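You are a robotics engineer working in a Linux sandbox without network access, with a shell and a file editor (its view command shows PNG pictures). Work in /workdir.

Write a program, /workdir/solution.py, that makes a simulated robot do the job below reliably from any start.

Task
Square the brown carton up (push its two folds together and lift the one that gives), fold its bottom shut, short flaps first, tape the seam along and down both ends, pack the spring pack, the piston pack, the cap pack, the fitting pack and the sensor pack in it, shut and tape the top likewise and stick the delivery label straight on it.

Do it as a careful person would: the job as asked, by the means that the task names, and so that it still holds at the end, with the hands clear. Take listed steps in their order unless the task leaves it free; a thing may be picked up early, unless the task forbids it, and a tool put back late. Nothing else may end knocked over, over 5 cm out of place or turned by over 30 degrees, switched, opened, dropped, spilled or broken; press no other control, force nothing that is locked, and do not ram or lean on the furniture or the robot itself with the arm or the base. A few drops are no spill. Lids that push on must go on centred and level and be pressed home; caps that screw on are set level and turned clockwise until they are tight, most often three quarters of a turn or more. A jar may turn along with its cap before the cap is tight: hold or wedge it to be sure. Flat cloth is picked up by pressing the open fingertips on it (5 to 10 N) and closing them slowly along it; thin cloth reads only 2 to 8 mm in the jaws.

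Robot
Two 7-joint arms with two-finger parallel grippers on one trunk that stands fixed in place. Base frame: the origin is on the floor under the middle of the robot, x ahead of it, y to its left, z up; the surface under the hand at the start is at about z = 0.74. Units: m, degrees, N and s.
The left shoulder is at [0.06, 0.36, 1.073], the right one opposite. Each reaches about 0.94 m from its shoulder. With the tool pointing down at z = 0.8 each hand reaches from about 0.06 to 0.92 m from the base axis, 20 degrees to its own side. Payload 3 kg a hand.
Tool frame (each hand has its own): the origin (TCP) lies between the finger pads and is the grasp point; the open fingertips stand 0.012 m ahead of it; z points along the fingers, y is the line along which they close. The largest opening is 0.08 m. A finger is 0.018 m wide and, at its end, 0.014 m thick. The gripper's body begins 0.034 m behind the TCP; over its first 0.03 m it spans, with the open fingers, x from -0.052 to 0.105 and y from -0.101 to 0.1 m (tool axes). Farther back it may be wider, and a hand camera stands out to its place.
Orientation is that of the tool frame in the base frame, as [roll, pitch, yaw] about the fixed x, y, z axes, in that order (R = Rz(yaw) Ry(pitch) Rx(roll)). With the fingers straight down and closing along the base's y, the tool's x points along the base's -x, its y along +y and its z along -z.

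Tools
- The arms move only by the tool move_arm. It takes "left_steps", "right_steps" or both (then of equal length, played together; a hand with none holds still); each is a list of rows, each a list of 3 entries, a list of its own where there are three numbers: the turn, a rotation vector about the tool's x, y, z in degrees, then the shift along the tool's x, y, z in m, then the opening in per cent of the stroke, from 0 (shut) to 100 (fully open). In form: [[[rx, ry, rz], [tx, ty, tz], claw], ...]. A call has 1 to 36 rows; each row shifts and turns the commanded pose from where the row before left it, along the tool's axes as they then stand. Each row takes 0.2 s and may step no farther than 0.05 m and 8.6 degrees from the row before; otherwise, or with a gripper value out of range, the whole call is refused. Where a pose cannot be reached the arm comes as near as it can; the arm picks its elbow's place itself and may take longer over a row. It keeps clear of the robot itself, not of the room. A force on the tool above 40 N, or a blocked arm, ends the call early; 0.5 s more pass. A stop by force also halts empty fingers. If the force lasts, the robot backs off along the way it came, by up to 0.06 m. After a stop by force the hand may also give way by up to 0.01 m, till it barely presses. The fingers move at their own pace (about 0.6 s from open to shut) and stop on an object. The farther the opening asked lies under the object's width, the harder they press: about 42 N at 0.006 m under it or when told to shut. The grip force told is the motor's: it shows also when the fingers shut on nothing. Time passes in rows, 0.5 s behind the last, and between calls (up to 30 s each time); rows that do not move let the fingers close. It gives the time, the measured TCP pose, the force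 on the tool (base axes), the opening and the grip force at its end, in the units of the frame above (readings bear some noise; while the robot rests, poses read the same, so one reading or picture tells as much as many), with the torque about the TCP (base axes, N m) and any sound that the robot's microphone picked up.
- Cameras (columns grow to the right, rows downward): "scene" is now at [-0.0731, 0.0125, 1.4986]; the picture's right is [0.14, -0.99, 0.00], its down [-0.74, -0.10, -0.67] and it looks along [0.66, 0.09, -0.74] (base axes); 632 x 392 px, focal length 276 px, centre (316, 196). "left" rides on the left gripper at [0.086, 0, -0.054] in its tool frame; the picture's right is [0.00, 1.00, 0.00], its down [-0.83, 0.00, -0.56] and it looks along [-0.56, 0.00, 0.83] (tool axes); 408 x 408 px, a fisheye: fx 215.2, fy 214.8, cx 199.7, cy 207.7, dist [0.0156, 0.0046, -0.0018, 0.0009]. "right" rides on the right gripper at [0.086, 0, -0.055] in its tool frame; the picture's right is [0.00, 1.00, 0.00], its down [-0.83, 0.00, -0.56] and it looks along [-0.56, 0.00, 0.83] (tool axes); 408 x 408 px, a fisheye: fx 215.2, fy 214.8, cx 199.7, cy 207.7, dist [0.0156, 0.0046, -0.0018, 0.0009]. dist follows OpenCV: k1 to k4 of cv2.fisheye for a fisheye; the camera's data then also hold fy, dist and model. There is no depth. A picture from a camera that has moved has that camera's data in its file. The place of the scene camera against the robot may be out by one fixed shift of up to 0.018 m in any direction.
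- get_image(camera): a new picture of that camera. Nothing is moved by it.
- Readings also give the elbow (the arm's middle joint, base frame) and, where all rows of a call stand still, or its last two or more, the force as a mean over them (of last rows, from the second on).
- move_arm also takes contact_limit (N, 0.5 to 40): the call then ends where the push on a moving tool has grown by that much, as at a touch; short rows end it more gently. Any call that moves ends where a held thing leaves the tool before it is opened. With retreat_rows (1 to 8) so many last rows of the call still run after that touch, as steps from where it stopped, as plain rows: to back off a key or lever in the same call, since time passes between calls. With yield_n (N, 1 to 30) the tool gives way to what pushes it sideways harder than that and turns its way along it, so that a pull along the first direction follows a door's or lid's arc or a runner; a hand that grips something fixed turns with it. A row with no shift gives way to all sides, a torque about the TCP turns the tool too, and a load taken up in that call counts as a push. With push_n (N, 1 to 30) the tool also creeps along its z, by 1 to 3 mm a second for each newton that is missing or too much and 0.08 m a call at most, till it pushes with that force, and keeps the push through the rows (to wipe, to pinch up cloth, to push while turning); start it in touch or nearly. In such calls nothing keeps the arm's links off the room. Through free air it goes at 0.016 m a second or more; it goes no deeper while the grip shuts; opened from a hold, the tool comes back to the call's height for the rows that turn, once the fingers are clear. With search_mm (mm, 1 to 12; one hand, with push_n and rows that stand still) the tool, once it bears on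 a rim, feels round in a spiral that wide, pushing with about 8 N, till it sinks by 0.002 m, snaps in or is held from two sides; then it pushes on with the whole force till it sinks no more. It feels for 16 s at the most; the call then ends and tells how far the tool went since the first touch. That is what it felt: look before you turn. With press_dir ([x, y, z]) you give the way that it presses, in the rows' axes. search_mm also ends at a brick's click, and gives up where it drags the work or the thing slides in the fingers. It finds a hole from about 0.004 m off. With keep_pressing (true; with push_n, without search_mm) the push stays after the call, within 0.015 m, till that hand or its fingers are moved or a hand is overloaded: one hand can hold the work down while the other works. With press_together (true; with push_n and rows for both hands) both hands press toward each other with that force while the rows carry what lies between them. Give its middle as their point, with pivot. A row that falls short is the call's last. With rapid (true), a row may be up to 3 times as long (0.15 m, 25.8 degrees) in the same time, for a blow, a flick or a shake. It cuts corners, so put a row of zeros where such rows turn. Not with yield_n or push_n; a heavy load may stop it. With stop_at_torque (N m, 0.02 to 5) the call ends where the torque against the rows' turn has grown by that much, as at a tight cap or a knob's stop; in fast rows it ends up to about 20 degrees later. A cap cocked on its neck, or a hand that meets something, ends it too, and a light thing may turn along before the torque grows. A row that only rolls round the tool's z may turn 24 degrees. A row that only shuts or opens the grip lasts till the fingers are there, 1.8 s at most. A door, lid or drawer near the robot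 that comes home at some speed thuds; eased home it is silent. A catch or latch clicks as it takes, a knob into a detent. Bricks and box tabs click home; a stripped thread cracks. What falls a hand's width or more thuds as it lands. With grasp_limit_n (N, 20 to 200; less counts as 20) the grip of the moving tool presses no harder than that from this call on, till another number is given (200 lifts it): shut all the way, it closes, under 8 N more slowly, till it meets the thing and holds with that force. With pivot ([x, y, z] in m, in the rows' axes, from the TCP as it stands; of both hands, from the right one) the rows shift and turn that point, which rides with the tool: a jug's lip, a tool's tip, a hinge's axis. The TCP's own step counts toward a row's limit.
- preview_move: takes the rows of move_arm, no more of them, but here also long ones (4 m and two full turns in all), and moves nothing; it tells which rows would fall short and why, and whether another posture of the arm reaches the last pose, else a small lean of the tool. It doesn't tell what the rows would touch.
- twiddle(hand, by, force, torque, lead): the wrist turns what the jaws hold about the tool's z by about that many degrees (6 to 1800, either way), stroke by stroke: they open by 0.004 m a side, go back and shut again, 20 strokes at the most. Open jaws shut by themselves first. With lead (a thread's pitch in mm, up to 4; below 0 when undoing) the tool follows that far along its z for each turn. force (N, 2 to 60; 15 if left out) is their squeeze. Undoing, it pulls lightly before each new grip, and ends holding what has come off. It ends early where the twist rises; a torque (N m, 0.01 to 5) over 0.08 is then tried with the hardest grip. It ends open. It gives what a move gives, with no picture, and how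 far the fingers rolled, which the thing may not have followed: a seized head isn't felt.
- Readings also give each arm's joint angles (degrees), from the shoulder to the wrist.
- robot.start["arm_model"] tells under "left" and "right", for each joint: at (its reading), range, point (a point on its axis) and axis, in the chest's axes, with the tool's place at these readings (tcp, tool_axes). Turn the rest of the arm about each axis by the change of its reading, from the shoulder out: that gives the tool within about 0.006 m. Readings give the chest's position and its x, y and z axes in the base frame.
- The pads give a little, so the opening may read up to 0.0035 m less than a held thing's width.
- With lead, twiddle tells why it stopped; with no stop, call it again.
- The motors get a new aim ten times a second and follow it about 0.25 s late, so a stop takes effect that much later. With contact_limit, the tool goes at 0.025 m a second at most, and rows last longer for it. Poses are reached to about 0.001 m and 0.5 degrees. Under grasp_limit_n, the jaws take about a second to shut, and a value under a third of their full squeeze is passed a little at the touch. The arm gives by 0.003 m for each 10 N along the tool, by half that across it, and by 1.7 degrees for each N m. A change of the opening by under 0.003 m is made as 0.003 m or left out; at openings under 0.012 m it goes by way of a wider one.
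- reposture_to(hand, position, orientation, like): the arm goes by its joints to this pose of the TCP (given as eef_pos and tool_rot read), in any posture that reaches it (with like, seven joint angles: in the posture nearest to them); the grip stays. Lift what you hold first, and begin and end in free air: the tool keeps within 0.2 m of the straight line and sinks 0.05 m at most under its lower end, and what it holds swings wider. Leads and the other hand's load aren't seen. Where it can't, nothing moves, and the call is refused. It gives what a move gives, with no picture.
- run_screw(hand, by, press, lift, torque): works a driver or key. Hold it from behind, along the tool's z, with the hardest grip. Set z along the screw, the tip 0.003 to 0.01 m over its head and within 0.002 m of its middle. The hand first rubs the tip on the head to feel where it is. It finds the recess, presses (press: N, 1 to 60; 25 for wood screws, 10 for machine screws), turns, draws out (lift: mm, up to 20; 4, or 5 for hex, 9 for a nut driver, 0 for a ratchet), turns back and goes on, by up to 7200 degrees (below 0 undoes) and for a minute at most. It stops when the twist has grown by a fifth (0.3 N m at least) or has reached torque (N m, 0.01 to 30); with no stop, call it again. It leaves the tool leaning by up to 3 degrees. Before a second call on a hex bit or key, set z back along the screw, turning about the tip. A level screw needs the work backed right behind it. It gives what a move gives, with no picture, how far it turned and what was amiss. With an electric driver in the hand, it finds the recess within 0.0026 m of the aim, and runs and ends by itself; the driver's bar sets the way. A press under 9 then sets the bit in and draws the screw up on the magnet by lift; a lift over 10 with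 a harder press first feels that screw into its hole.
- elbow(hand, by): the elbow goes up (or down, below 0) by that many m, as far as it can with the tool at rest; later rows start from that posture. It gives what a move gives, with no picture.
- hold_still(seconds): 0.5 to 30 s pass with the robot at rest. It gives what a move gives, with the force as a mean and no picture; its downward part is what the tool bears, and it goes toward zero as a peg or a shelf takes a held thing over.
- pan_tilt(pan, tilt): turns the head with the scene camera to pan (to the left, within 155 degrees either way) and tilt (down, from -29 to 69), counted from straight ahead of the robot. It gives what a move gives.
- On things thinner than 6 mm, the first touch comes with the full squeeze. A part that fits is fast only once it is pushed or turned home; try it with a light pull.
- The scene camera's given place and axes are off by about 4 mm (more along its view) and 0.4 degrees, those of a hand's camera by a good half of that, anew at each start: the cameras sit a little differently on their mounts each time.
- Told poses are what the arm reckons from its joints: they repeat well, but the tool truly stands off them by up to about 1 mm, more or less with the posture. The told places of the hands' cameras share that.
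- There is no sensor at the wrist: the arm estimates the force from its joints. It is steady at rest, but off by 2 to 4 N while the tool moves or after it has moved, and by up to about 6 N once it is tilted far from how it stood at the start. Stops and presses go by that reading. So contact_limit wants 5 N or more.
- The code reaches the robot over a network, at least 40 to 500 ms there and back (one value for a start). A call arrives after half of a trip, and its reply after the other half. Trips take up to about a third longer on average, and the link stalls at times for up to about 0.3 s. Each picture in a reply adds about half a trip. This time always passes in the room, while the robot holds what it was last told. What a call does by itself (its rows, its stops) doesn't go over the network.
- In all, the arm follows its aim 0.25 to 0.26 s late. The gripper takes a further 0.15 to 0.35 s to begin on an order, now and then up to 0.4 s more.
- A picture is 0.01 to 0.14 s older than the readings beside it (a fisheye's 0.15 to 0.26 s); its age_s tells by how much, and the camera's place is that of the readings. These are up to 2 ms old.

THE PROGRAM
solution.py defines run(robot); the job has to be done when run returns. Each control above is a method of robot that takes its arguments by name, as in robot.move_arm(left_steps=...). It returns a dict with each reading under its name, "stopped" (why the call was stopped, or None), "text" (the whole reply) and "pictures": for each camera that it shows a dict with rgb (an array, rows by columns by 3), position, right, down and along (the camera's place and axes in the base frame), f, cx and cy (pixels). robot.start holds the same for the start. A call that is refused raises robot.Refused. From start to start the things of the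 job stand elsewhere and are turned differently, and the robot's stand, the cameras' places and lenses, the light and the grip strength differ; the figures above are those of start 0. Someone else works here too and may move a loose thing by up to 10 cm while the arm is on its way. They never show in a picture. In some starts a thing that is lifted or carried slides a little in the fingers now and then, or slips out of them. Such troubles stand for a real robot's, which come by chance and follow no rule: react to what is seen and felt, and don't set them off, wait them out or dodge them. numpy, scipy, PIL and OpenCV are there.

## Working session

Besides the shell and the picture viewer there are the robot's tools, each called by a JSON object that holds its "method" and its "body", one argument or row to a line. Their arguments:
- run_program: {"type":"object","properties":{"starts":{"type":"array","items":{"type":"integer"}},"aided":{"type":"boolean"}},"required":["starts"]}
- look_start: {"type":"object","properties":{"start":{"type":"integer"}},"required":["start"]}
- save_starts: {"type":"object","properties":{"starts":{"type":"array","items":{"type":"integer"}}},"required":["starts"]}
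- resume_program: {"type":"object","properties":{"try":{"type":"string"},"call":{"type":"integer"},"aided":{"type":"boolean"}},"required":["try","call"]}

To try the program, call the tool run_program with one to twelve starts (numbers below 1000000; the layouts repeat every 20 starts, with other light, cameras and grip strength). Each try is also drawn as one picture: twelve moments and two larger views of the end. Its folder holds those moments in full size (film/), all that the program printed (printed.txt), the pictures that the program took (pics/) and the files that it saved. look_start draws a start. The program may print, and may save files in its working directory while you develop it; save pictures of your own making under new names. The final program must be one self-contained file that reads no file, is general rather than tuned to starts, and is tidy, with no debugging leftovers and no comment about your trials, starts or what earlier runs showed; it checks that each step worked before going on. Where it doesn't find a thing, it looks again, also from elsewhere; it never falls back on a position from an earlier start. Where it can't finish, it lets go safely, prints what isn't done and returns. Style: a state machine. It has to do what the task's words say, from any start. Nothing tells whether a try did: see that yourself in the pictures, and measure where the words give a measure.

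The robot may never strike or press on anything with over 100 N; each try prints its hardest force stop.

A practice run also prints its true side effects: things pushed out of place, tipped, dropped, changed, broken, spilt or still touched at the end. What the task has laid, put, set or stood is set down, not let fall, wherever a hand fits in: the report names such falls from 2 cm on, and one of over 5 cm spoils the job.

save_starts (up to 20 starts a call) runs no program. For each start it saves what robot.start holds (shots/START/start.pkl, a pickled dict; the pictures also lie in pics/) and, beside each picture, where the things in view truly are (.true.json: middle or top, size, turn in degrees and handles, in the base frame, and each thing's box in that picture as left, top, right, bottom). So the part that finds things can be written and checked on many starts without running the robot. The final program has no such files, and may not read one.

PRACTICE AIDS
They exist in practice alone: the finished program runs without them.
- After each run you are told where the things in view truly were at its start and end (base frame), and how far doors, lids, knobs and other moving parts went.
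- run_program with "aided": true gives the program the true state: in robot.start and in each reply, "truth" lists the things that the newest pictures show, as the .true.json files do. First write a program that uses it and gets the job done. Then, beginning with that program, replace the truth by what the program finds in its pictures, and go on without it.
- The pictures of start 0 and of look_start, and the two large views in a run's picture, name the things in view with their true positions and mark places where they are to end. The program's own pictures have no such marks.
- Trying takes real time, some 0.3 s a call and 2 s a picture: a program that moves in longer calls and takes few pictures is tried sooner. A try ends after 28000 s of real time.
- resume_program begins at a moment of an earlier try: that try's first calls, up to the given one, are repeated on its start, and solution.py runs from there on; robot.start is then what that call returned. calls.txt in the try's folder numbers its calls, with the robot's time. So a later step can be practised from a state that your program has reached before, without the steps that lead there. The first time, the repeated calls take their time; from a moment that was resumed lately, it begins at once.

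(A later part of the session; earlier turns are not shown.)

```bash
cd /workdir && sed -n 1,520p src/50_job*
```

```text
# ----------------------------------------------------------------- the job

STEPS = ("squaring the carton up", "folding its bottom shut", "taping its bottom", "packing",
         "folding its top shut", "taping its top", "sticking the label on")
SURVEY = (((0.57, 0.12, 1.1), (0.57, -0.28, 1.1)), ((0.72, 0.2, 1.05), (0.72, -0.45, 1.05)),
          ((0.7, -0.05, 1.07), (0.5, -0.5, 1.05)), ((0.5, 0.28, 1.05), (0.62, -0.2, 1.1)))
HOVER = 0.13                            # from this high a hand takes a last look at its target
# How often a state may be entered within one step of the job; those not named have four tries.
TRIES = {"clear": 24, "align": 14, "inspect": 20, "crease": 6, "pack": 24, "retrieve": 10,
         "tape": 6, "restore_gun": 16, "check_seam": 10}
# The state with which to go on after trouble; those not named begin anew themselves.
FALLBACK = {"crack": "align", "square": "align", "stand": "align",
            "crease": "inspect", "shut": "inspect", "pack": "inspect", "repack": "inspect", "give_way": "inspect",
            "tape": "restore_gun", "label": "check_label"}


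class Job:
    """The state machine: each state does one step and returns the state to follow."""

    def __init__(self, robot):
        self.arms, self.scene = Arms(robot), Scene()
        self.wall, self.skew = None, FLAT_SKEW  # the carton while it lies
        self.box = None                         # and once it stands
        self.packed = []                        # the packs as they lie in it
        self.carrying = ()                      # the hands that bear a load
        self.has_gun = self.rubbed = False
        self.done = 0                           # how many of the STEPS are done
        self.entries = collections.Counter()

    def run(self, state):
        """Goes through the states; one that meets trouble lets go and begins anew."""
        while state:
            self.entries[state.__name__] += 1
            if self.entries[state.__name__] > TRIES.get(state.__name__, 4):
                break
            try:
                state = state()
            except Exception as trouble:    # whatever it was, the hands have to let go safely
                print(f"Trouble in state {state.__name__}: {trouble}")
                self.let_go()
                state = getattr(self, FALLBACK.get(state.__name__, state.__name__))
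        self.let_go()
        print("Not done: " + ", ".join(STEPS[self.done:]) if STEPS[self.done:] else "The job is done.")

    def finished(self, steps):
        if steps > self.done:
            self.done = steps
            self.entries.clear()

    # -- getting about

    def travel(self, goals, load=0.0):
        """Takes hands to their goals; an arm whose joints wind up on the way is unwound and goes on."""
        arms = self.arms
        for tries_left in (2, 1, 0):
            try:
                return arms.move({hand: self.scene.route(hand, arms.aims[hand], goal, load)
                                  for hand, goal in goals.items()})
            except Trouble:
                if not tries_left or not arms.short or arms.lost_hold:
                    raise
                for hand in arms.short:
                    arms.reposture(hand, arms.easy_posture[hand], 1.08)

    def go(self, hand, goal, load=0.0):
        self.travel({hand: goal}, load)

    def go_both(self, goal):
        """Takes both hands to the poses that a function gives for each side."""
        self.travel({hand: goal(SIDE[hand]) for hand in HANDS})

    def go_alone(self, hand, goal):
        """Takes one hand to a pose and the other one out of its way."""
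        self.go_both(lambda side: goal if side == SIDE[hand] else aside_pose(side))

    def feel_way(self, hand, pose, name):
        """Goes the last stretch to a grasp gently."""
        if self.arms.lead(hand, pose, contact_limit=10) and deviation(self.arms.aims[hand], pose)[0] > 0.004:
            raise Trouble(f"the fingers met something on their way to the {name}")

    def let_go(self):
        """Sets down whatever the hands bear, opens them and lifts them clear."""
        arms = self.arms
        for step in (self.return_gun, self.lower_load, self.release,
                     *(functools.partial(self.go, hand, aside_pose(SIDE[hand])) for hand in ("left", "right", "left"))):
            try:
                step()
            except (Trouble, arms.robot.Refused) as trouble:
                print(f"Trouble in letting go: {trouble}")

    def lower_load(self):
        hands, self.carrying = self.carrying, ()
        if hands and not self.arms.lost_hold and all(self.arms.opening(hand) > 0.0015 for hand in hands):
            drop = min(self.arms.aims[hand].at[2] for hand in hands) - TABLE - 0.02
            self.arms.move({hand: [self.arms.aims[hand].shifted(-drop * Z)] for hand in hands}, contact_limit=7)

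    def release(self):
        arms = self.arms
        for hand in HANDS:
            if arms.aims[hand].opening < arms.opening(hand) - 0.002:
                arms.jaws([hand], min(OPEN, arms.opening(hand) + 0.012))
        arms.move({hand: [arms.aims[hand].backed(0.03 * (arms.aims[hand].at[2] < 1.03))] for hand in HANDS}, step=0.015)

    # -- looking

    def look_round(self, places):
        self.travel({hand: Pose(vec(*at), DOWN, OPEN) for hand, at in zip(HANDS, places)})
        return self.arms.look(*HANDS)

    def see_carton(self, faces, guess, shapes, spread):
        """Looks at the carton from both sides and fits a model to it; if need be, from elsewhere too."""
        views = []
        for viewpoint in (guess, guess._replace(yaw=guess.yaw - 25), guess._replace(yaw=guess.yaw + 25)):
            self.go_both(lambda side: park_pose(viewpoint, side))
            for hand in HANDS:
                self.arms.ease(hand)
            views += self.arms.look(*HANDS)
            for view, block in itertools.product(views[-2:], self.scene.clutter()):
                view.hide(block.faces(), 0)
            spot, values, quality = find_carton(views, faces, guess, shapes, spread)
            if quality > 0.65:
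                self.scene.carton = spot, faces(spot, *values)
                return spot, values
        raise Trouble("the carton was not found")

    def expect_lying(self, wall, skew):
        self.wall, self.skew = wall, skew
        self.scene.carton = wall, lying_faces(wall, skew)

    def see_lying(self):
        shapes = [[skew] for skew in (self.skew, 6, 30, 52, 75)]
        self.wall, (skew,) = self.see_carton(lying_faces, self.wall, shapes, [15])
        self.skew = max(skew, FLAT_SKEW)

    def expect_box(self, **changes):
        self.box = self.box._replace(**changes)
        self.scene.carton = self.box.spot, self.box.faces()

    def see_box(self, **changes):
        self.expect_box(**changes)
        upright = self.box.upright
        shapes = [self.box[2:], (80, 0, 0, 0, 0), (90, -45, -45, 20, 20), (90, 40, 40, 86, 86), (90, 90, 90, 90, 90)]
        spot, angles = self.see_carton(lambda s, *a: Standing(s, upright, *a).faces(), self.box.spot, shapes,
                                       (8, 14, 14, 14, 14))
        self.box = Standing(spot, upright, angles[0], *np.clip(angles[1:], -90, 90))

    def see_pack(self, hand, pack):
        """Looks at a pack and its neighbours from where the hand is and, if need be, from higher up."""
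        scene = self.scene
        for rise in (0.0, 0.08):
            self.arms.lead(hand, self.arms.aims[hand].shifted(rise * Z))
            views = self.arms.look(hand)
            if scene.find_packs(views, [pack.name]):
                scene.find_neighbours(views, scene.packs[pack.name])
                return scene.packs[pack.name]
        scene.packs[pack.name] = pack.at(None)
        scene.upset.add(pack.name)
        raise Trouble(f"the {pack.name} is not where it was")

    def find_lost_packs(self):
        """Looks round for the packs whose places are not known, and closely at what might be them."""
        scene, views = self.scene, []

        def lost():
            return [name for name, pack in scene.packs.items() if not pack.spot]
        for places in SURVEY:
            if not lost():
                return
            views += self.look_round(places)
            scene.find_packs(views, lost())
            for name in lost() * (len(views) > 2):
                for pose in scene.close_looks(views, scene.packs[name]):
                    self.go_alone("left", pose)
                    if scene.find_packs(self.arms.look("left"), [name]):
                        break
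        if lost():
            raise Trouble(f"the {lost()[0]} was not found")

    # -- handling packs

    def pick(self, pack, grasp):
        """Takes a pack with the left hand; None if it or its neighbours turn out to lie otherwise."""
        self.go_alone("left", pack_grasp(pack, *grasp).shifted(HOVER * Z))
        seen = self.see_pack("left", pack)
        pose = pack_grasp(seen, *grasp)
        if (not seen.spot.is_near(pack.spot, 0.008, 8) or seen.height != pack.height
                or hand_clearance(pose, self.scene.obstacles(pack.name)) < -0.002):
            return None
        self.scene.upset.add(pack.name)
        self.arms.lead("left", pose.shifted(0.03 * Z))
        self.feel_way("left", pose, pack.name)
        self.arms.grip(["left"], gripped_size(pack, grasp[0]) - 0.001, 0.005, 30)
        self.scene.packs[pack.name] = pack.at(None)
        self.carrying = ("left",)
        self.arms.lead("left", self.arms.aims["left"].shifted(0.02 * Z), step=0.01)
        return seen

    def restage(self, pack, grasp, moved):
        if not self.pick(pack, grasp):
            return
        pose = pack_grasp(moved, *grasp)
        self.go("left", pose.opened(None).shifted(0.025 * Z), pack.height)
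        self.arms.lead("left", pose.opened(None).shifted(-0.001 * Z), contact_limit=7)
        self.arms.jaws(["left"], pose.opening)
        self.carrying = ()
        self.scene.packs[pack.name] = moved
        self.scene.upset.discard(pack.name)
        self.arms.lead("left", pose.shifted(HOVER * Z))
        self.see_pack("left", moved)

    def drag(self, pack, hand, pose, shift):
        self.go_alone(hand, pose.shifted(HOVER * Z))
        error = self.see_pack(hand, pack).spot.point() - pack.spot.point()
        if np.linalg.norm(error) > 0.008:
            return
        pose = self.press(hand, pose.shifted(error))
        self.arms.lead(hand, pose.shifted(shift), step=0.01)
        self.scene.packs[pack.name] = pack.shifted(error + shift)
        self.arms.lead(hand, pose.shifted(shift + HOVER * Z))
        self.see_pack(hand, self.scene.packs[pack.name])

    def press(self, hand, pose):
        """Lowers the hand on what it should touch at the pose and presses on it lightly."""
        self.arms.lead(hand, pose.shifted(0.015 * Z))
        if not self.arms.lead(hand, pose.shifted(-0.007 * Z), contact_limit=6):
            raise Trouble("the fingers found nothing to press on")
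        pose = pose.at_height(self.arms.aims[hand].at[2] - 0.003)
        self.arms.lead(hand, pose)
        return pose

    def make_room(self, packs, zones):
        """Moves one of the packs out of the way; False if none can be moved."""
        scene = self.scene
        plans = itertools.chain(
            ((self.restage, pack, scene.staging(pack, zones, True)) for pack in packs),
            ((self.drag, pack, scene.drag(pack)) for pack in packs
             if not grasps(pack, scene.obstacles(pack.name), False)),
            ((self.restage, pack, scene.staging(pack, zones, False)) for pack in packs if intrudes(pack, zones)))
        for act, pack, plan in plans:
            if plan:
                act(pack, *plan)
                return True
        return False

    def free(self, pack):
        """Moves a pack, or else one of its neighbours, so that the hand gets at it; False if none can be moved."""
        zones = self.scene.work_zones()[-1:]
        around = [Block(pack.spot, span(0.14), span(0.23), (0, 0.001))]
        neighbours = [other for other in self.scene.packs.values() if other != pack and intrudes(other, around)]
        return self.make_room([pack], zones) or self.make_room(neighbours, around + zones)

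    # -- states: making room

    def survey(self):
        """Finds the things on the table and plans where to work."""
        views = []
        for places in SURVEY:
            views += self.look_round(places)
            if len(views) > 2 and self.scene.survey(views):
                self.wall = self.scene.carton[0]
                return self.clear
        raise Trouble("not all things were found")

    def clear(self):
        """Moves the packs that lie where the carton is to be worked on, one each time."""
        self.find_lost_packs()
        scene, zones = self.scene, self.scene.work_zones()
        if self.make_room([pack for pack in scene.packs.values() if scene.in_the_way(pack, zones)], zones):
            return self.clear
        return self.align

    def align(self):
        """Looks how far the lying carton is open; if it is flat, slides it to where it has room."""
        self.see_lying()
        if self.skew > 60:
            return self.stand
        goal, flat = self.scene.opening, flat_spot(self.wall)
        leeway = self.entries["align"]
        if self.skew > 25 or flat.is_near(goal, 0.005 * leeway, 1.5 * leeway):
            return self.square if self.skew > 7 else self.crack
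        self.go_alone("right", flat_press(flat, 0.03))
        rise = self.press("right", flat_press(flat, 0)).at[2] - flat_press(flat, 0).at[2]
        self.arms.lead("right", *(flat_press(spot, rise) for spot in spots_between(flat, goal, 8)), step=0.01)
        self.expect_lying(wall_spot(goal), self.skew)
        return self.clear

    # -- states: erecting the carton

    def crack(self):
        """Pushes the two folds together and lifts the one that gives."""
        wall, arms = self.wall, self.arms

        def hands(skew, depth, standoff=0.0):
            return lambda side: fold_stop(wall, 2, standoff) if side > 0 else fold_push(wall, skew, depth)
        apart = hands(2, -0.011, 0.011)
        self.go_both(lambda side: apart(side).shifted(0.025 * Z))
        arms.lead_both(lambda side: [apart(side)], step=0.01)
        for way in (((2, 0.015), (2, 0.026)), ((2.5, 0.026), (3, 0.026), (4, 0.026), (6, 0.026)),
                    ((10, 0.022), (20, 0.014), (30, 0.008), (45, 0.005), (30, 0), (15, 0), (10, -0.01))):
            arms.lead_both(lambda side: [hands(*stage)(side) for stage in way], step=0.006)
        arms.lead("left", fold_stop(wall, 2, 0.006))
        self.expect_lying(wall, 12)
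        return self.align

    def square(self):
        """Raises the fold and bends the carton over past square, so that it stays open."""
        wall, skew, arms = self.wall, self.skew, self.arms

        def hands(angle, standoff, push, gap):
            return lambda side: fold_stop(wall, angle, standoff) if side > 0 else fold_nest(wall, angle, push, gap)
        apart = hands(skew, 0.012, -0.015, 0.006)
        self.go_both(lambda side: apart(side).shifted(0.025 * Z))
        arms.lead_both(lambda side: [apart(side), hands(skew, 0, 0, 0.006)(side)], step=0.01)
        self.expect_lying(wall, 90)
        arms.lead_both(lambda side: [hands(angle, 0, 0.003, np.interp(angle, [76, 90], [0.006, -0.008]))(side)
                                     for angle in sweep(skew, 90, 2.5)])
        away = fold_stop(wall, 90, 0.008)
        arms.lead("left", away, away.at_height(1.05), aside_pose(1))

        def bent(angle):
            slid = wall.shifted(-wall.left * np.interp(angle, [120, 133], [0, 0.025]))
            gap, roll = np.interp(angle, [95, 120], [-0.008, -0.002]), np.interp(angle, [110, 133], [15, 9])
            return fold_nest(slid, angle, 0.003, gap, roll)
        arms.lead("right", *map(bent, sweep(90, 133, 3)))
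        arms.lead("right", bent(133).shifted(0.1 * Z - 0.08 * wall.left), step=0.01)
        self.expect_lying(wall.shifted(-0.025 * wall.left), 73)
        return self.align

    def stand(self):
        """Lifts the open sleeve by a bottom flap and stands it up, bottom uppermost."""
        wall, skew, arms, goal = self.wall, self.skew, self.arms, self.scene.work
        grip = hoist_pose(wall, skew)
        self.go_alone("left", grip.backed(0.05))
        arms.lead("left", grip, step=0.02)
        arms.grip(["left"], CARD, 0.002, 60)
        self.carrying = ("left",)
        standing = hanging_pose(goal, skew)
        way = [Pose(grip.at + (standing.at - grip.at) * angle / 90, turn(wall.left, angle) @ grip.axes)
               .at_height(TABLE + 0.24 * sin(angle) + 0.16 * cos(angle) + 0.045) for angle in range(0, 91, 15)]
        arms.lead("left", *way, standing.shifted(0.045 * Z), standing.shifted(0.02 * Z), step=0.025)
        arms.lead("left", standing, step=0.005)
        arms.jaws(["left"], 0.04)
        self.carrying = ()
        self.box = Standing(goal, False, skew)
        return self.splay

    def splay(self):
        """Squares the open carton at its place of work and bends the long flaps out of the short ones' way."""
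        self.lead_by_flaps(self.scene.work)
        return self.inspect

    def lead_by_flaps(self, goal):
        """Takes the open carton by its long flaps, slides it to a spot and leaves it square, these flaps splayed."""
        self.see_box()
        box, arms = self.box, self.arms

        def pinch(side, angle, spot=goal, skew=90.0, lift=0.0):
            return pinch_pose(spot, box.upright, side, angle, skew, lift)

        def bend(first, last):
            arms.lead_both(lambda side: [pinch(side, angle, lift=np.interp(-angle, [42, 80], [0, 0.08]) * box.upright)
                                         for angle in sweep(first, last, 5)])
        first = {1: min(box.left, 0), -1: min(box.right, 0)}
        self.go_both(lambda side: pinch(side, first[side], box.spot, box.skew).opened(0.05).backed(0.045))
        if arms.lead_both(lambda side: [pinch(side, first[side], box.spot, box.skew)], contact_limit=12):
            raise Trouble("the fingers met the edge of a long flap")
        arms.grip(HANDS, CARD, 0.002, 60)
        self.carrying = HANDS
        arms.lead_both(lambda side: [pinch(side, first[side], spot, box.skew + (90 - box.skew) * k / 4)
                                     for k, spot in enumerate(spots_between(box.spot, goal, 4), 1)], step=0.01)
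        if not box.upright or not box.is_splayed():
            bend(max(first.values()), -90)
            if not box.upright:
                arms.wait(8)
            bend(-90, -42)
            first = {1: -42, -1: -42}
        arms.jaws(HANDS, 0.03)
        self.carrying = ()
        arms.lead_both(lambda side: [pinch(side, first[side]).backed(0.06)])
        self.expect_box(spot=goal, skew=90, left=first[1], right=first[-1])
        self.packed = [pack.at(pack.spot.carried(box.spot, goal)) for pack in self.packed]

    def inspect(self):
        """Looks at the open carton and names what it needs next."""
        self.see_box()
        box, goal = self.box, self.scene.work
        if abs(box.skew - 90) > 6 or not box.is_splayed() or not box.spot.is_near(goal, 0.025, 6):
            return self.splay
        self.finished(1)
        if box.upright and self.scene.packs:
            return self.pack
        return self.crease if min(box.near, box.far) < 30 else self.shut

    # -- states: shutting and taping

    def crease(self):
        """Presses on a short flap's edge, which keeps the carton from sliding, and draws it inward."""
        box, upright = self.box.spot, self.box.upright
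        end, first = (1, self.box.far) if self.box.far < 30 else (-1, self.box.near)
        first *= first > 10
        edge = short_flap_pose(box, upright, end, first)
        self.go_alone("right", edge.shifted(0.02 * Z))
        depth = self.press("right", edge).at[2] - edge.at[2] - 0.001
        way = [short_flap_pose(box, upright, end, angle, depth + np.interp(angle, [10, 40], [0, 0.003]))
               for angle in (first, *sweep(first, 92, 5))]
        if self.arms.lead("right", *way, contact_limit=25):
            raise Trouble("the fingers slipped off the short flap")
        way = [short_flap_pose(box, upright, end, angle, 0.002) for angle in sweep(92, 44, 8)]
        self.arms.lead("right", *way, way[-1].shifted(0.03 * Z), step=0.02)
        self.expect_box(**{"far" if end > 0 else "near": 44})
        return self.inspect

    def shut(self):
        """Holds the short flaps down and folds the long ones over them."""
        box, upright, arms = self.box.spot, self.box.upright, self.arms

        def long_flap(side, angles, standoff=0.0):
            return [long_flap_pose(box, upright, side, angle, standoff) for angle in angles]
        under = {side: long_flap(side, [angle], 0.018)[0] for side, angle in ((1, self.box.left), (-1, self.box.right))}
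        hold = functools.partial(short_flaps_hold, box, upright)
        self.travel({"left": under[1].shifted(0.05 * box.left), "right": hold(0.11)})
        arms.move({"left": [under[1]], "right": [hold(0.06)]})
        arms.lead("right", hold(0.001), step=0.006)
        arms.bear_down("right", 0.011, 0.0055)
        arms.lead("left", *long_flap(1, sweep(self.box.left, 69, 6)), step=0.012)
        arms.lead("right", hold(0.006).backed(0.01), hold(0.002).backed(0.09), step=0.02)
        arms.lead("left", *long_flap(1, sweep(69, 90, 7)), step=0.012)
        if arms.force("left")[2] < 4:
            raise Trouble("the left flap got away")
        outside = under[-1].shifted(-0.05 * box.left)
        arms.lead("right", outside.at_height(arms.aims["right"].at[2] + 0.03), outside, under[-1])
        arms.lead("right", *long_flap(-1, sweep(self.box.right, 90, 7)), step=0.012)
        arms.wait(2)
        arms.lead_both(lambda side: long_flap(side, sweep(90, 35, 10)) + long_flap(side, [30], 0.02), step=0.02)
        self.see_box(left=40, right=40, near=86, far=86)
        if min(self.box.left, self.box.right) < 20:
            raise Trouble("a long flap did not stay folded")
        self.finished(5 if upright else 2)
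        return self.tape

    def slide_box(self, goal):
        """Slides and turns the box between both hands."""
        for _ in range(3):
            now, upright = self.box.spot, self.box.upright
            if now.is_near(goal, 0.012, 4):
                return
            self.arms.swing_out()
            self.go_both(lambda side: hug_pose(now, upright, side, 0.012))
            way = [now, *spots_between(now, goal, 8)]
            self.arms.lead_both(lambda side: [hug_pose(spot, upright, side, -0.003) for spot in way]
                                + [hug_pose(goal, upright, side, 0.012)], step=0.01)
            self.see_box(spot=goal)
        raise Trouble("the box did not slide to its place")

    def see_gun(self):
        """Looks for the gun at its place and all round; returns its spot, its side and whether it is on edge."""
        home, views = self.scene.gun, []
        for offset in ((0, 0, 0.17), (-0.03, -0.03, 0.33), (0.12, 0.03, 0.3), (0.03, 0.25, 0.34)):
            self.go("right", gun_grasp(home).opened(0.05).shifted(vec(*offset)))
            views += self.arms.look("right")
            gun, *lie = find_gun(views, home)
            if gun and not self.scene.gun_in_place(gun, *lie):
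                self.go("right", within_reach("right", Pose(gun.point(-0.05, 0, 0.28), DOWN)))
                views += self.arms.look("right")
                gun, *lie = find_gun(views, gun)
            if gun:
                return gun, *lie
        raise Trouble("the tape gun was not found")

    def take_handle(self, pose, force):
        arms = self.arms
        self.go("right", pose.shifted(0.04 * Z))
        self.feel_way("right", pose, "tape gun")
        arms.grip(["right"], 0.022, 0.003, force)

    def take_gun(self, gun):
        self.take_handle(gun_grasp(gun).opened(0.05), 200)
        self.has_gun = True
        self.arms.lead("right", skimming(gun_grasp(gun)), step=0.005)

    def skim(self, goal):
        """Takes the gun to a pose, keeping it close to the table."""
        start = self.arms.aims["right"]
        way = between("right", start, goal, steps_needed("right", start, goal, 0.02))
        self.arms.lead("right", *map(skimming, way))

    def beside_box(self):
        return roller_pose(self.box.spot, self.box.upright, 0.0, 0.04, 8).shifted(-0.2 * self.box.spot.left)

    def return_gun(self):
        """Brings the gun, if the hand still holds it, back to its place."""
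        arms, held, self.has_gun = self.arms, self.has_gun, False
        if held and arms.opening("right") > 0.012:
            if arms.aims["right"].at[2] > skimming(arms.aims["right"]).at[2] + 0.005:
                arms.lead("right", arms.aims["right"].at_height(self.beside_box().at[2] + 0.02), self.beside_box(),
                          skimming(self.beside_box()), step=0.03)
            pose = gun_grasp(self.scene.gun)
            self.skim(pose)
            arms.lead("right", pose.shifted(-0.002 * Z), contact_limit=9)
            arms.jaws(["right"], 0.05)
            arms.lead("right", pose.shifted(HOVER * Z))

    def relay_gun(self, gun, side, toward):
        """Lets the gun swing down from a light grip on its end, and lays it in its place, head first."""
        arms, home = self.arms, self.scene.gun
        self.take_handle(gun_end_grasp(gun, side, toward), 20)
        self.carrying = ("right",)
        arms.lead("right", arms.aims["right"].at_height(TABLE + 0.325), step=0.012)
        goal = gun_end_grasp(home, 1, toward * side).opened(None)
        hanging = Pose(goal.at + 0.165 * home.along, turn(home.left, -35) @ goal.axes)
        self.go("right", hanging.at_height(TABLE + 0.325), 0.3)
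        arms.lead("right", hanging.at_height(TABLE + 0.25), contact_limit=6)
        length = arms.aims["right"].at[2] - TABLE - 0.001
        way = [hanging.shifted(-length * sin(angle) * home.along)
               .at_height(TABLE + length * cos(angle) + 0.029 * sin(angle)) for angle in sweep(0, 34, 3)]
        arms.lead("right", *way, goal.shifted(0.001 * Z), step=0.012)
        arms.jaws(["right"], 0.05)
        self.carrying = ()
        arms.lead("right", goal.shifted(HOVER * Z))
```

```bash
cd /workdir && sed -n 520,830p src/50_job*
```

```text
    def restore_gun(self):
        """Brings a gun that has slipped from the fingers back to its place, a step each time."""
        scene, arms = self.scene, self.arms
        gun, side, edgewise = self.see_gun()
        if scene.gun_in_place(gun, side, edgewise):
            return self.check_seam
        toward, margin = scene.gun_end(gun, side)
        if not edgewise and side > 0 and min(scene.gun_margins(gun_grasp(gun).opened(0.05))) > 0.01:
            self.take_gun(gun)
            self.return_gun()
        elif not edgewise and margin > 0.008:
            self.relay_gun(gun, side, toward)
        else:
            pose, shifts = scene.gun_tipping(gun, side) if edgewise else scene.gun_drag(gun, side)
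            self.go("right", pose.shifted(0.03 * Z))
            pose = self.press("right", pose)
            arms.lead("right", *map(pose.shifted, shifts), pose.shifted(shifts[-1] + 0.05 * Z), step=0.01)
        return self.restore_gun

    def roll(self, step, *stations, slack=0.0):
        """Leads the gun's roller through stations, given as (along the seam, over the flaps, lean)."""
        fine = [stations[0]] + [station for a, b in zip(stations, stations[1:])
                                for station in np.linspace(a, b, 2 + int(abs(a[2] - b[2]) / 8))[1:]]
        way = [roller_pose(self.box.spot, self.box.upright, *station, slack) for station in fine]
        self.arms.lead("right", *way, step=step)

    def tape_far_end(self):
        """Presses the tape's end on the far wall till it is heard to come off the roll, and runs it up.

        The gun gives way in the jaws; the weaker they are, the farther the roller is led into the wall.
        """
        touching = LENGTH / 2 + CARD + ROLLER_RADIUS
        push = np.interp(self.arms.grip_force("right"), [20, 40], [0.028, 0.014]) + 0.005 * self.entries["strips"]
        for depth, gun_lean in ((0.044, 16), (0.042, 13), (0.039, 13), (0.035, 10)):
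            lean = gun_lean + math.degrees(push / ROLLER[0])
            self.roll(0.02, (0.142, -depth, gun_lean))
            self.roll(0.004, *[(touching - push, -depth, lean)] * 3)
            if "rip" in self.arms.heard:
                self.roll(0.005, (touching - push - 0.004, -0.002, lean), (touching - push, 0.004, lean),
                          (0.123, 0.01, lean), (0.124, 0.021, 8))
                return
            push += 0.004
        raise Trouble("the tape does not stick")

    def tape(self):
        """Runs the tape up the far end, along the seam and down the near end, and parts it there."""
        self.slide_box(self.scene.taping)
        box, upright, arms = self.box.spot, self.box.upright, self.arms
        gun, *lie = self.see_gun()
        if not self.scene.gun_in_place(gun, *lie):
            return self.restore_gun
        arms.swing_out()
        self.go("left", seam_hold(box, upright, 0.075))
        arms.lead("left", *(seam_hold(box, upright, rise) for rise in (0.055, 0.04, 0.025, 0.012, -0.008)), step=0.007)
        self.take_gun(gun)
        self.skim(self.beside_box())
        arms.lead("right", self.beside_box(), step=0.03)
        self.roll(0.03, (0.1, 0.04, 8), (0.147, 0.03, 15), (0.145, -0.01, 15))
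        arms.resync("right")
        self.tape_far_end()
        self.roll(0.005, *[(0.113, 0.021, 8)] * 2)
        arms.resync("right")
        arms.bear_down("right", 0.026, 0.005)
        slack = arms.aims["right"].at[2] - roller_pose(box, upright, 0.113, 0.007, 8).at[2]
        roll = functools.partial(self.roll, slack=slack)
        roll(0.005, (0.05, 0.007, 8))
        arms.lead("left", seam_hold(box, upright, 0.012).shifted(0.02 * Z),
                  edge_hold(box, upright, 0.03).shifted(0.04 * box.left), edge_hold(box, upright, 0.01))
        arms.lead("left", edge_hold(box, upright, -0.01), step=0.005)
        roll(0.008, (-0.1, 0.007, 20), (-0.123, 0.007, 20), (-0.144, 0.008, 40))
        roll(0.016, (-0.144, 0.008, 40), (-0.142, -0.012, 82))
        roll(0.004, (-0.13, -0.012, 82), (-0.13, -0.012, 82), (-0.13, -0.045, 82))
        roll(0.016, (-0.145, -0.042, 82), (-0.155, -0.055, 40))
        self.entries["strips"] += 1
        arms.lead("right", arms.aims["right"].shifted(-0.14 * box.left), step=0.02)
        arms.lead("left", edge_hold(box, upright, 0.04))
        self.return_gun()
        self.expect_box(left=90, right=90, near=90, far=90)
        return self.check_seam

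    def check_seam(self):
        """Looks whether the tape holds the flaps shut and runs down both ends."""
        self.see_box()
        box, upright, views = self.box.spot, self.box.upright, []
        if min(self.box.left, self.box.right) < 70:
            return self.tape
        self.go("left", aside_pose(1))
        for pose in end_views(box, upright):
            self.go("right", within_reach("right", pose))
            views += self.arms.look("right")
        self.go("right", park_pose(box, -1))
        if min(tape_cover(views, box, upright)) < (0.92 if self.entries["strips"] < 3 else 0.7):
            return self.tape
        self.finished(6 if upright else 3)
        return self.label if upright else self.turn_over

    def turn_over(self):
        """Tips the box onto its far end and on onto its taped bottom, held between both hands."""
        if self.entries["turn_over"] > 1:
            self.see_box()
        self.slide_box(self.scene.work)
        box, goal = self.box.spot, self.scene.work
        self.roll_box(box, goal, -180, (-0.045, 0.165), (0.05, 0.1685), 0.247)
        self.roll_box(goal, goal, -90, (-0.022, 0.1685), (0.045, 0.092), 0.205)
        self.arms.lead_both(lambda side: [squeeze_pose(goal.point(0.045, 0, 0.1), goal, side, 0, 0.03)])
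        self.box = Standing(goal, True)
        return self.splay

    def roll_box(self, now, goal, roll, grip, landing, height):
        """A quarter turn; the grip and its landing are given as (along, height)."""
        arms = self.arms

        def hold(side, spot, place, angle, gap=-0.009):
            return squeeze_pose(spot.point(place[0], 0, place[1]), spot, side, angle, gap)
        if roll == -180:
            self.go_both(lambda side: hold(side, now, grip, roll, 0.03))
        arms.lead_both(lambda side: [hold(side, now, grip, roll, 0.012)], step=0.02)
        arms.lead_both(lambda side: [hold(side, now, grip, roll)] * 3, step=0.007)
        if (arms.force("left") - arms.force("right")) @ now.left < 16:
            raise Trouble("the hands do not feel the box between them")
        self.carrying = HANDS
        angles = sweep(0, 90, 6)
        places = [(grip[0] + (landing[0] - grip[0]) * angle / 90, height) for angle in angles]
        arms.lead_both(lambda side: [hold(side, now, (grip[0], height), roll)]
                       + [hold(side, goal, place, roll + angle) for place, angle in zip(places, angles)]
                       + [hold(side, goal, (landing[0], landing[1] + 0.012), roll + 90)], step=0.02)
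        arms.lead_both(lambda side: [hold(side, goal, landing, roll + 90, gap) for gap in (-0.009, 0.012)], step=0.004)
        self.carrying = ()

    # -- states: packing and labelling

    def pack(self):
        """Puts the next pack in the box."""
        scene, box = self.scene, self.box.spot
        if not scene.packs:
            self.finished(4)
            return self.inspect
        if self.packed and self.entries["repack"] < 3 and regrasp(box, self.packed):
            return self.repack
        pack = scene.next_pack()
        floors = {2 * CARD, *(other.top for other in self.packed)}
        fallen_in = [way._replace(floor=floor) for way in pack.ways_to_lie() for floor in floors]
        if not pack.spot and self.see_packed(fallen_in):
            return self.pack
        self.find_lost_packs()
        pack = scene.packs[pack.name]
        ways = grasps(pack, scene.obstacles(pack.name), True)
        if not ways:
            return self.pack if self.free(pack) else self.give_way
        stations = packing_way(box, pack, self.packed)
        if not stations:
            print(f"There is no room in the box for the {pack.name}.")
            return None
        if self.pick(pack, ways[0]):
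            over_box = packing_pose(box, pack, *stations[0]).at_height(TABLE + HINGE[True] + pack.height)
            self.go("left", over_box, pack.height)
            self.stow(pack, stations)
        return self.pack

    def give_way(self):
        """Slides the box away from the next pack, which the hand cannot get at."""
        self.lead_by_flaps(self.scene.refuge(self.scene.next_pack()))
        return self.retrieve

    def retrieve(self):
        """Brings that pack into the open, a step each time; then the box goes back."""
        self.find_lost_packs()
        pack = self.scene.next_pack()
        if self.scene.in_the_way(pack, self.scene.work_zones()[-1:]) and self.free(pack):
            return self.retrieve
        return self.splay

    def repack(self):
        """Takes up again a pack that has come down too soon, and brings it to its place."""
        arms, box = self.arms, self.box.spot
        pose = regrasp(box, self.packed)
        self.go_alone("left", pose.at_height(TABLE + 0.2))
        arms.lead("left", pose.shifted(0.03 * Z), step=0.02)
        pack = self.packed.pop()._replace(spot=None, floor=0.0)
        self.scene.packs = {pack.name: pack, **self.scene.packs}
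        self.feel_way("left", pose, pack.name)
        arms.grip(["left"], pack.width - 0.001, 0.005, 30)
        self.carrying = ("left",)
        arms.lead("left", arms.aims["left"].shifted(0.035 * Z), step=0.01)
        self.stow(pack, packing_way(box, pack, self.packed) or [(0.0, -0.012, 2 * CARD)])
        return self.pack

    def stow(self, pack, stations):
        """Leads the held pack along its way in the box, again and a little higher if it catches, and lets it go."""
        arms, box = self.arms, self.box.spot
        way = [packing_pose(box, pack, *station) for station in stations]
        arms.lead("left", way[0].shifted(0.03 * Z), step=0.015)
        for rise in (0.0, 0.007):
            arms.lead("left", *(pose.shifted(rise * Z) for pose in way), contact_limit=12)
            if deviation(arms.aims["left"], way[-1])[0] < 0.015:
                break
        if arms.aims["left"].at[2] > way[-1].at[2] + 0.03:
            raise Trouble(f"the {pack.name} does not go into the box")
        arms.jaws(["left"], pack.width + 0.009)
        self.carrying = ()
        arms.lead("left", arms.aims["left"].shifted(0.025 * Z), way[0].at_height(TABLE + 0.2), step=0.02)
        lying = landed(box, pack, *stations[-1])
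        if not self.see_packed([lying]):
            self.note_packed(lying)

    def see_packed(self, ways):
        """Looks into the box for a pack that lies in one of these ways, and for where the others are now."""
        box = self.box.spot
        self.go_alone("left", inspecting_pose(box))
        view = self.arms.look("left")[0]
        if len(self.packed) < len(PUSHES):
            self.packed = [find_packed(view, [other], box, []) or other for other in self.packed]
        pack = find_packed(view, ways, box, self.packed)
        if pack:
            under = [other.top for other in self.packed if other.block().clearance(pack.spot.point()[None]) < 0]
            self.note_packed(pack._replace(floor=max([min(pack.floor, 2 * CARD)] + under)))
        return bool(pack)

    def note_packed(self, pack):
        self.packed.append(pack)
        del self.scene.packs[pack.name]

    def take_label(self):
        """Slips a finger under the label's free end, shuts the jaws on it and peels it off."""
        scene, arms = self.scene, self.arms
        views = []
        for azimuth in (180, 140, 220):
            self.go_alone("left", watching(scene.label.point(0, 0, FEEDER[2]), scene.label.yaw + azimuth, 10, 0.15))
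            views += arms.look("left")
            label = find_label(views, scene.area, scene.label)
            if label:
                break
        else:
            raise Trouble("the label was not found")
        scene.label = label

        def jaw(forward, up, opening):
            return label_jaw(label, FEEDER[2], forward, up, 50, opening)
        self.go("left", jaw(-0.06, -0.01, 0.04))
        slipping_under = ((-0.0265, -0.012), (-0.0265, 0.003), (-0.013, 0.023), (-0.01, 0.012))
        arms.lead("left", *(jaw(*at, 0.04) for at in slipping_under), step=0.005)
        shutting = (0.032, 0.024, 0.016, 0.008, 0, 0, 0, 0)
        arms.lead("left", *(jaw(-0.01, 0.012, opening) for opening in shutting), grasp_limit_n=20)
        peeling = ((-0.02, 0.025), (-0.045, 0.05), (-0.075, 0.08), (-0.115, 0.12))
        arms.lead("left", *(jaw(*at, 0) for at in peeling), step=0.008)

    def see_held_label(self, middle):
        """Looks from the right how the label hangs in the left hand, about that middle."""
        arms, views = self.arms, []
        arms.swing_out()
        for azimuth in (-56, -40, -75):
            self.go("right", within_reach("right", watching(middle, self.box.spot.yaw + azimuth, 15, 0.2)))
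            views += arms.look("right")
            views[-1].hide(hand_faces(arms.pose("left"), finger_parts(0.0)))
            slip = find_held_label(views, arms.pose("left"))
            if slip is not None:
                return slip * (abs(slip) > (0.004, 0.004, 2.5))
        raise Trouble("the label is not in the hand")

    def label(self):
        """Lays the label on one half of the top and rubs it down."""
        self.slide_box(self.scene.work)
        arms, height = self.arms, HINGE[True] + CARD
        goal = label_spot(self.box.spot)
        self.take_label()
        arms.ease("left")
        self.go("left", label_jaw(goal, height, 0.024, 0.115, 55, 0.0), 0.11)
        across, out, twist = self.see_held_label(goal.point(0.035, 0, height + 0.075))

        def jaw(forward, up, opening=0.0):
            at, axes, _ = label_jaw(goal, height, forward, up, 55, opening)
            return placing(vec(across, 0, max(out, 0)), at, axes @ turn(Y, -twist), opening)
        arms.lead("left", jaw(0.024, 0.1), jaw(0.024, 0.076), jaw(-0.003, 0.033), jaw(-0.009, 0.0127), step=0.006)
        self.go("right", label_press(goal, height + 0.012, 0.043, 45).backed(0.04))
        arms.lead("right", *(label_press(goal, height + rise, 0.043, 45) for rise in (0.012, -0.003)), step=0.008)
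        arms.lead("left", *(jaw(-0.009, 0.0127, opening) for opening in (0.01, 0.02, 0.03, 0.03, 0.03)))
        arms.lead("left", jaw(-0.03, 0.0127, 0.03), jaw(-0.06, 0.03, 0.03), step=0.006)
        arms.lead("left", jaw(-0.06, 0.04, 0.03).shifted(0.16 * goal.left))
        self.go("left", aside_pose(1))
        arms.lead("right", label_press(goal, height + 0.02, 0.043, 45))
        self.rub(goal)
        return self.check_label

    def rub(self, label):
        """Presses each of the label's panels down."""
        heights = HINGE[True] + CARD + vec(0.02, 0.005, 0.002, 0, -0.002, -0.0035, -0.0035, -0.0035, 0.02)
        for along in (LABEL_PANEL, 0.0, -LABEL_PANEL):
            self.arms.lead("right", *(label_press(label, height, along, 10) for height in heights), step=0.008)
        self.rubbed = True

    def check_label(self):
        """Looks whether the label lies on the box, and straight."""
        self.see_box()
        goal = label_spot(self.box.spot)
        stuck = find_label_on(self.arms.look("right"), goal, HINGE[True] + CARD)
        if not stuck:
            return self.label
        if not self.rubbed:
            self.go_alone("right", label_press(stuck, HINGE[True] + 0.04, LABEL_PANEL, 10))
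            self.rub(stuck)
            return self.check_label
        if abs(stuck.yaw - goal.yaw) < 8:
            self.finished(7)
        return None


def run(robot):
    job = Job(robot)
    job.run(job.survey)
```

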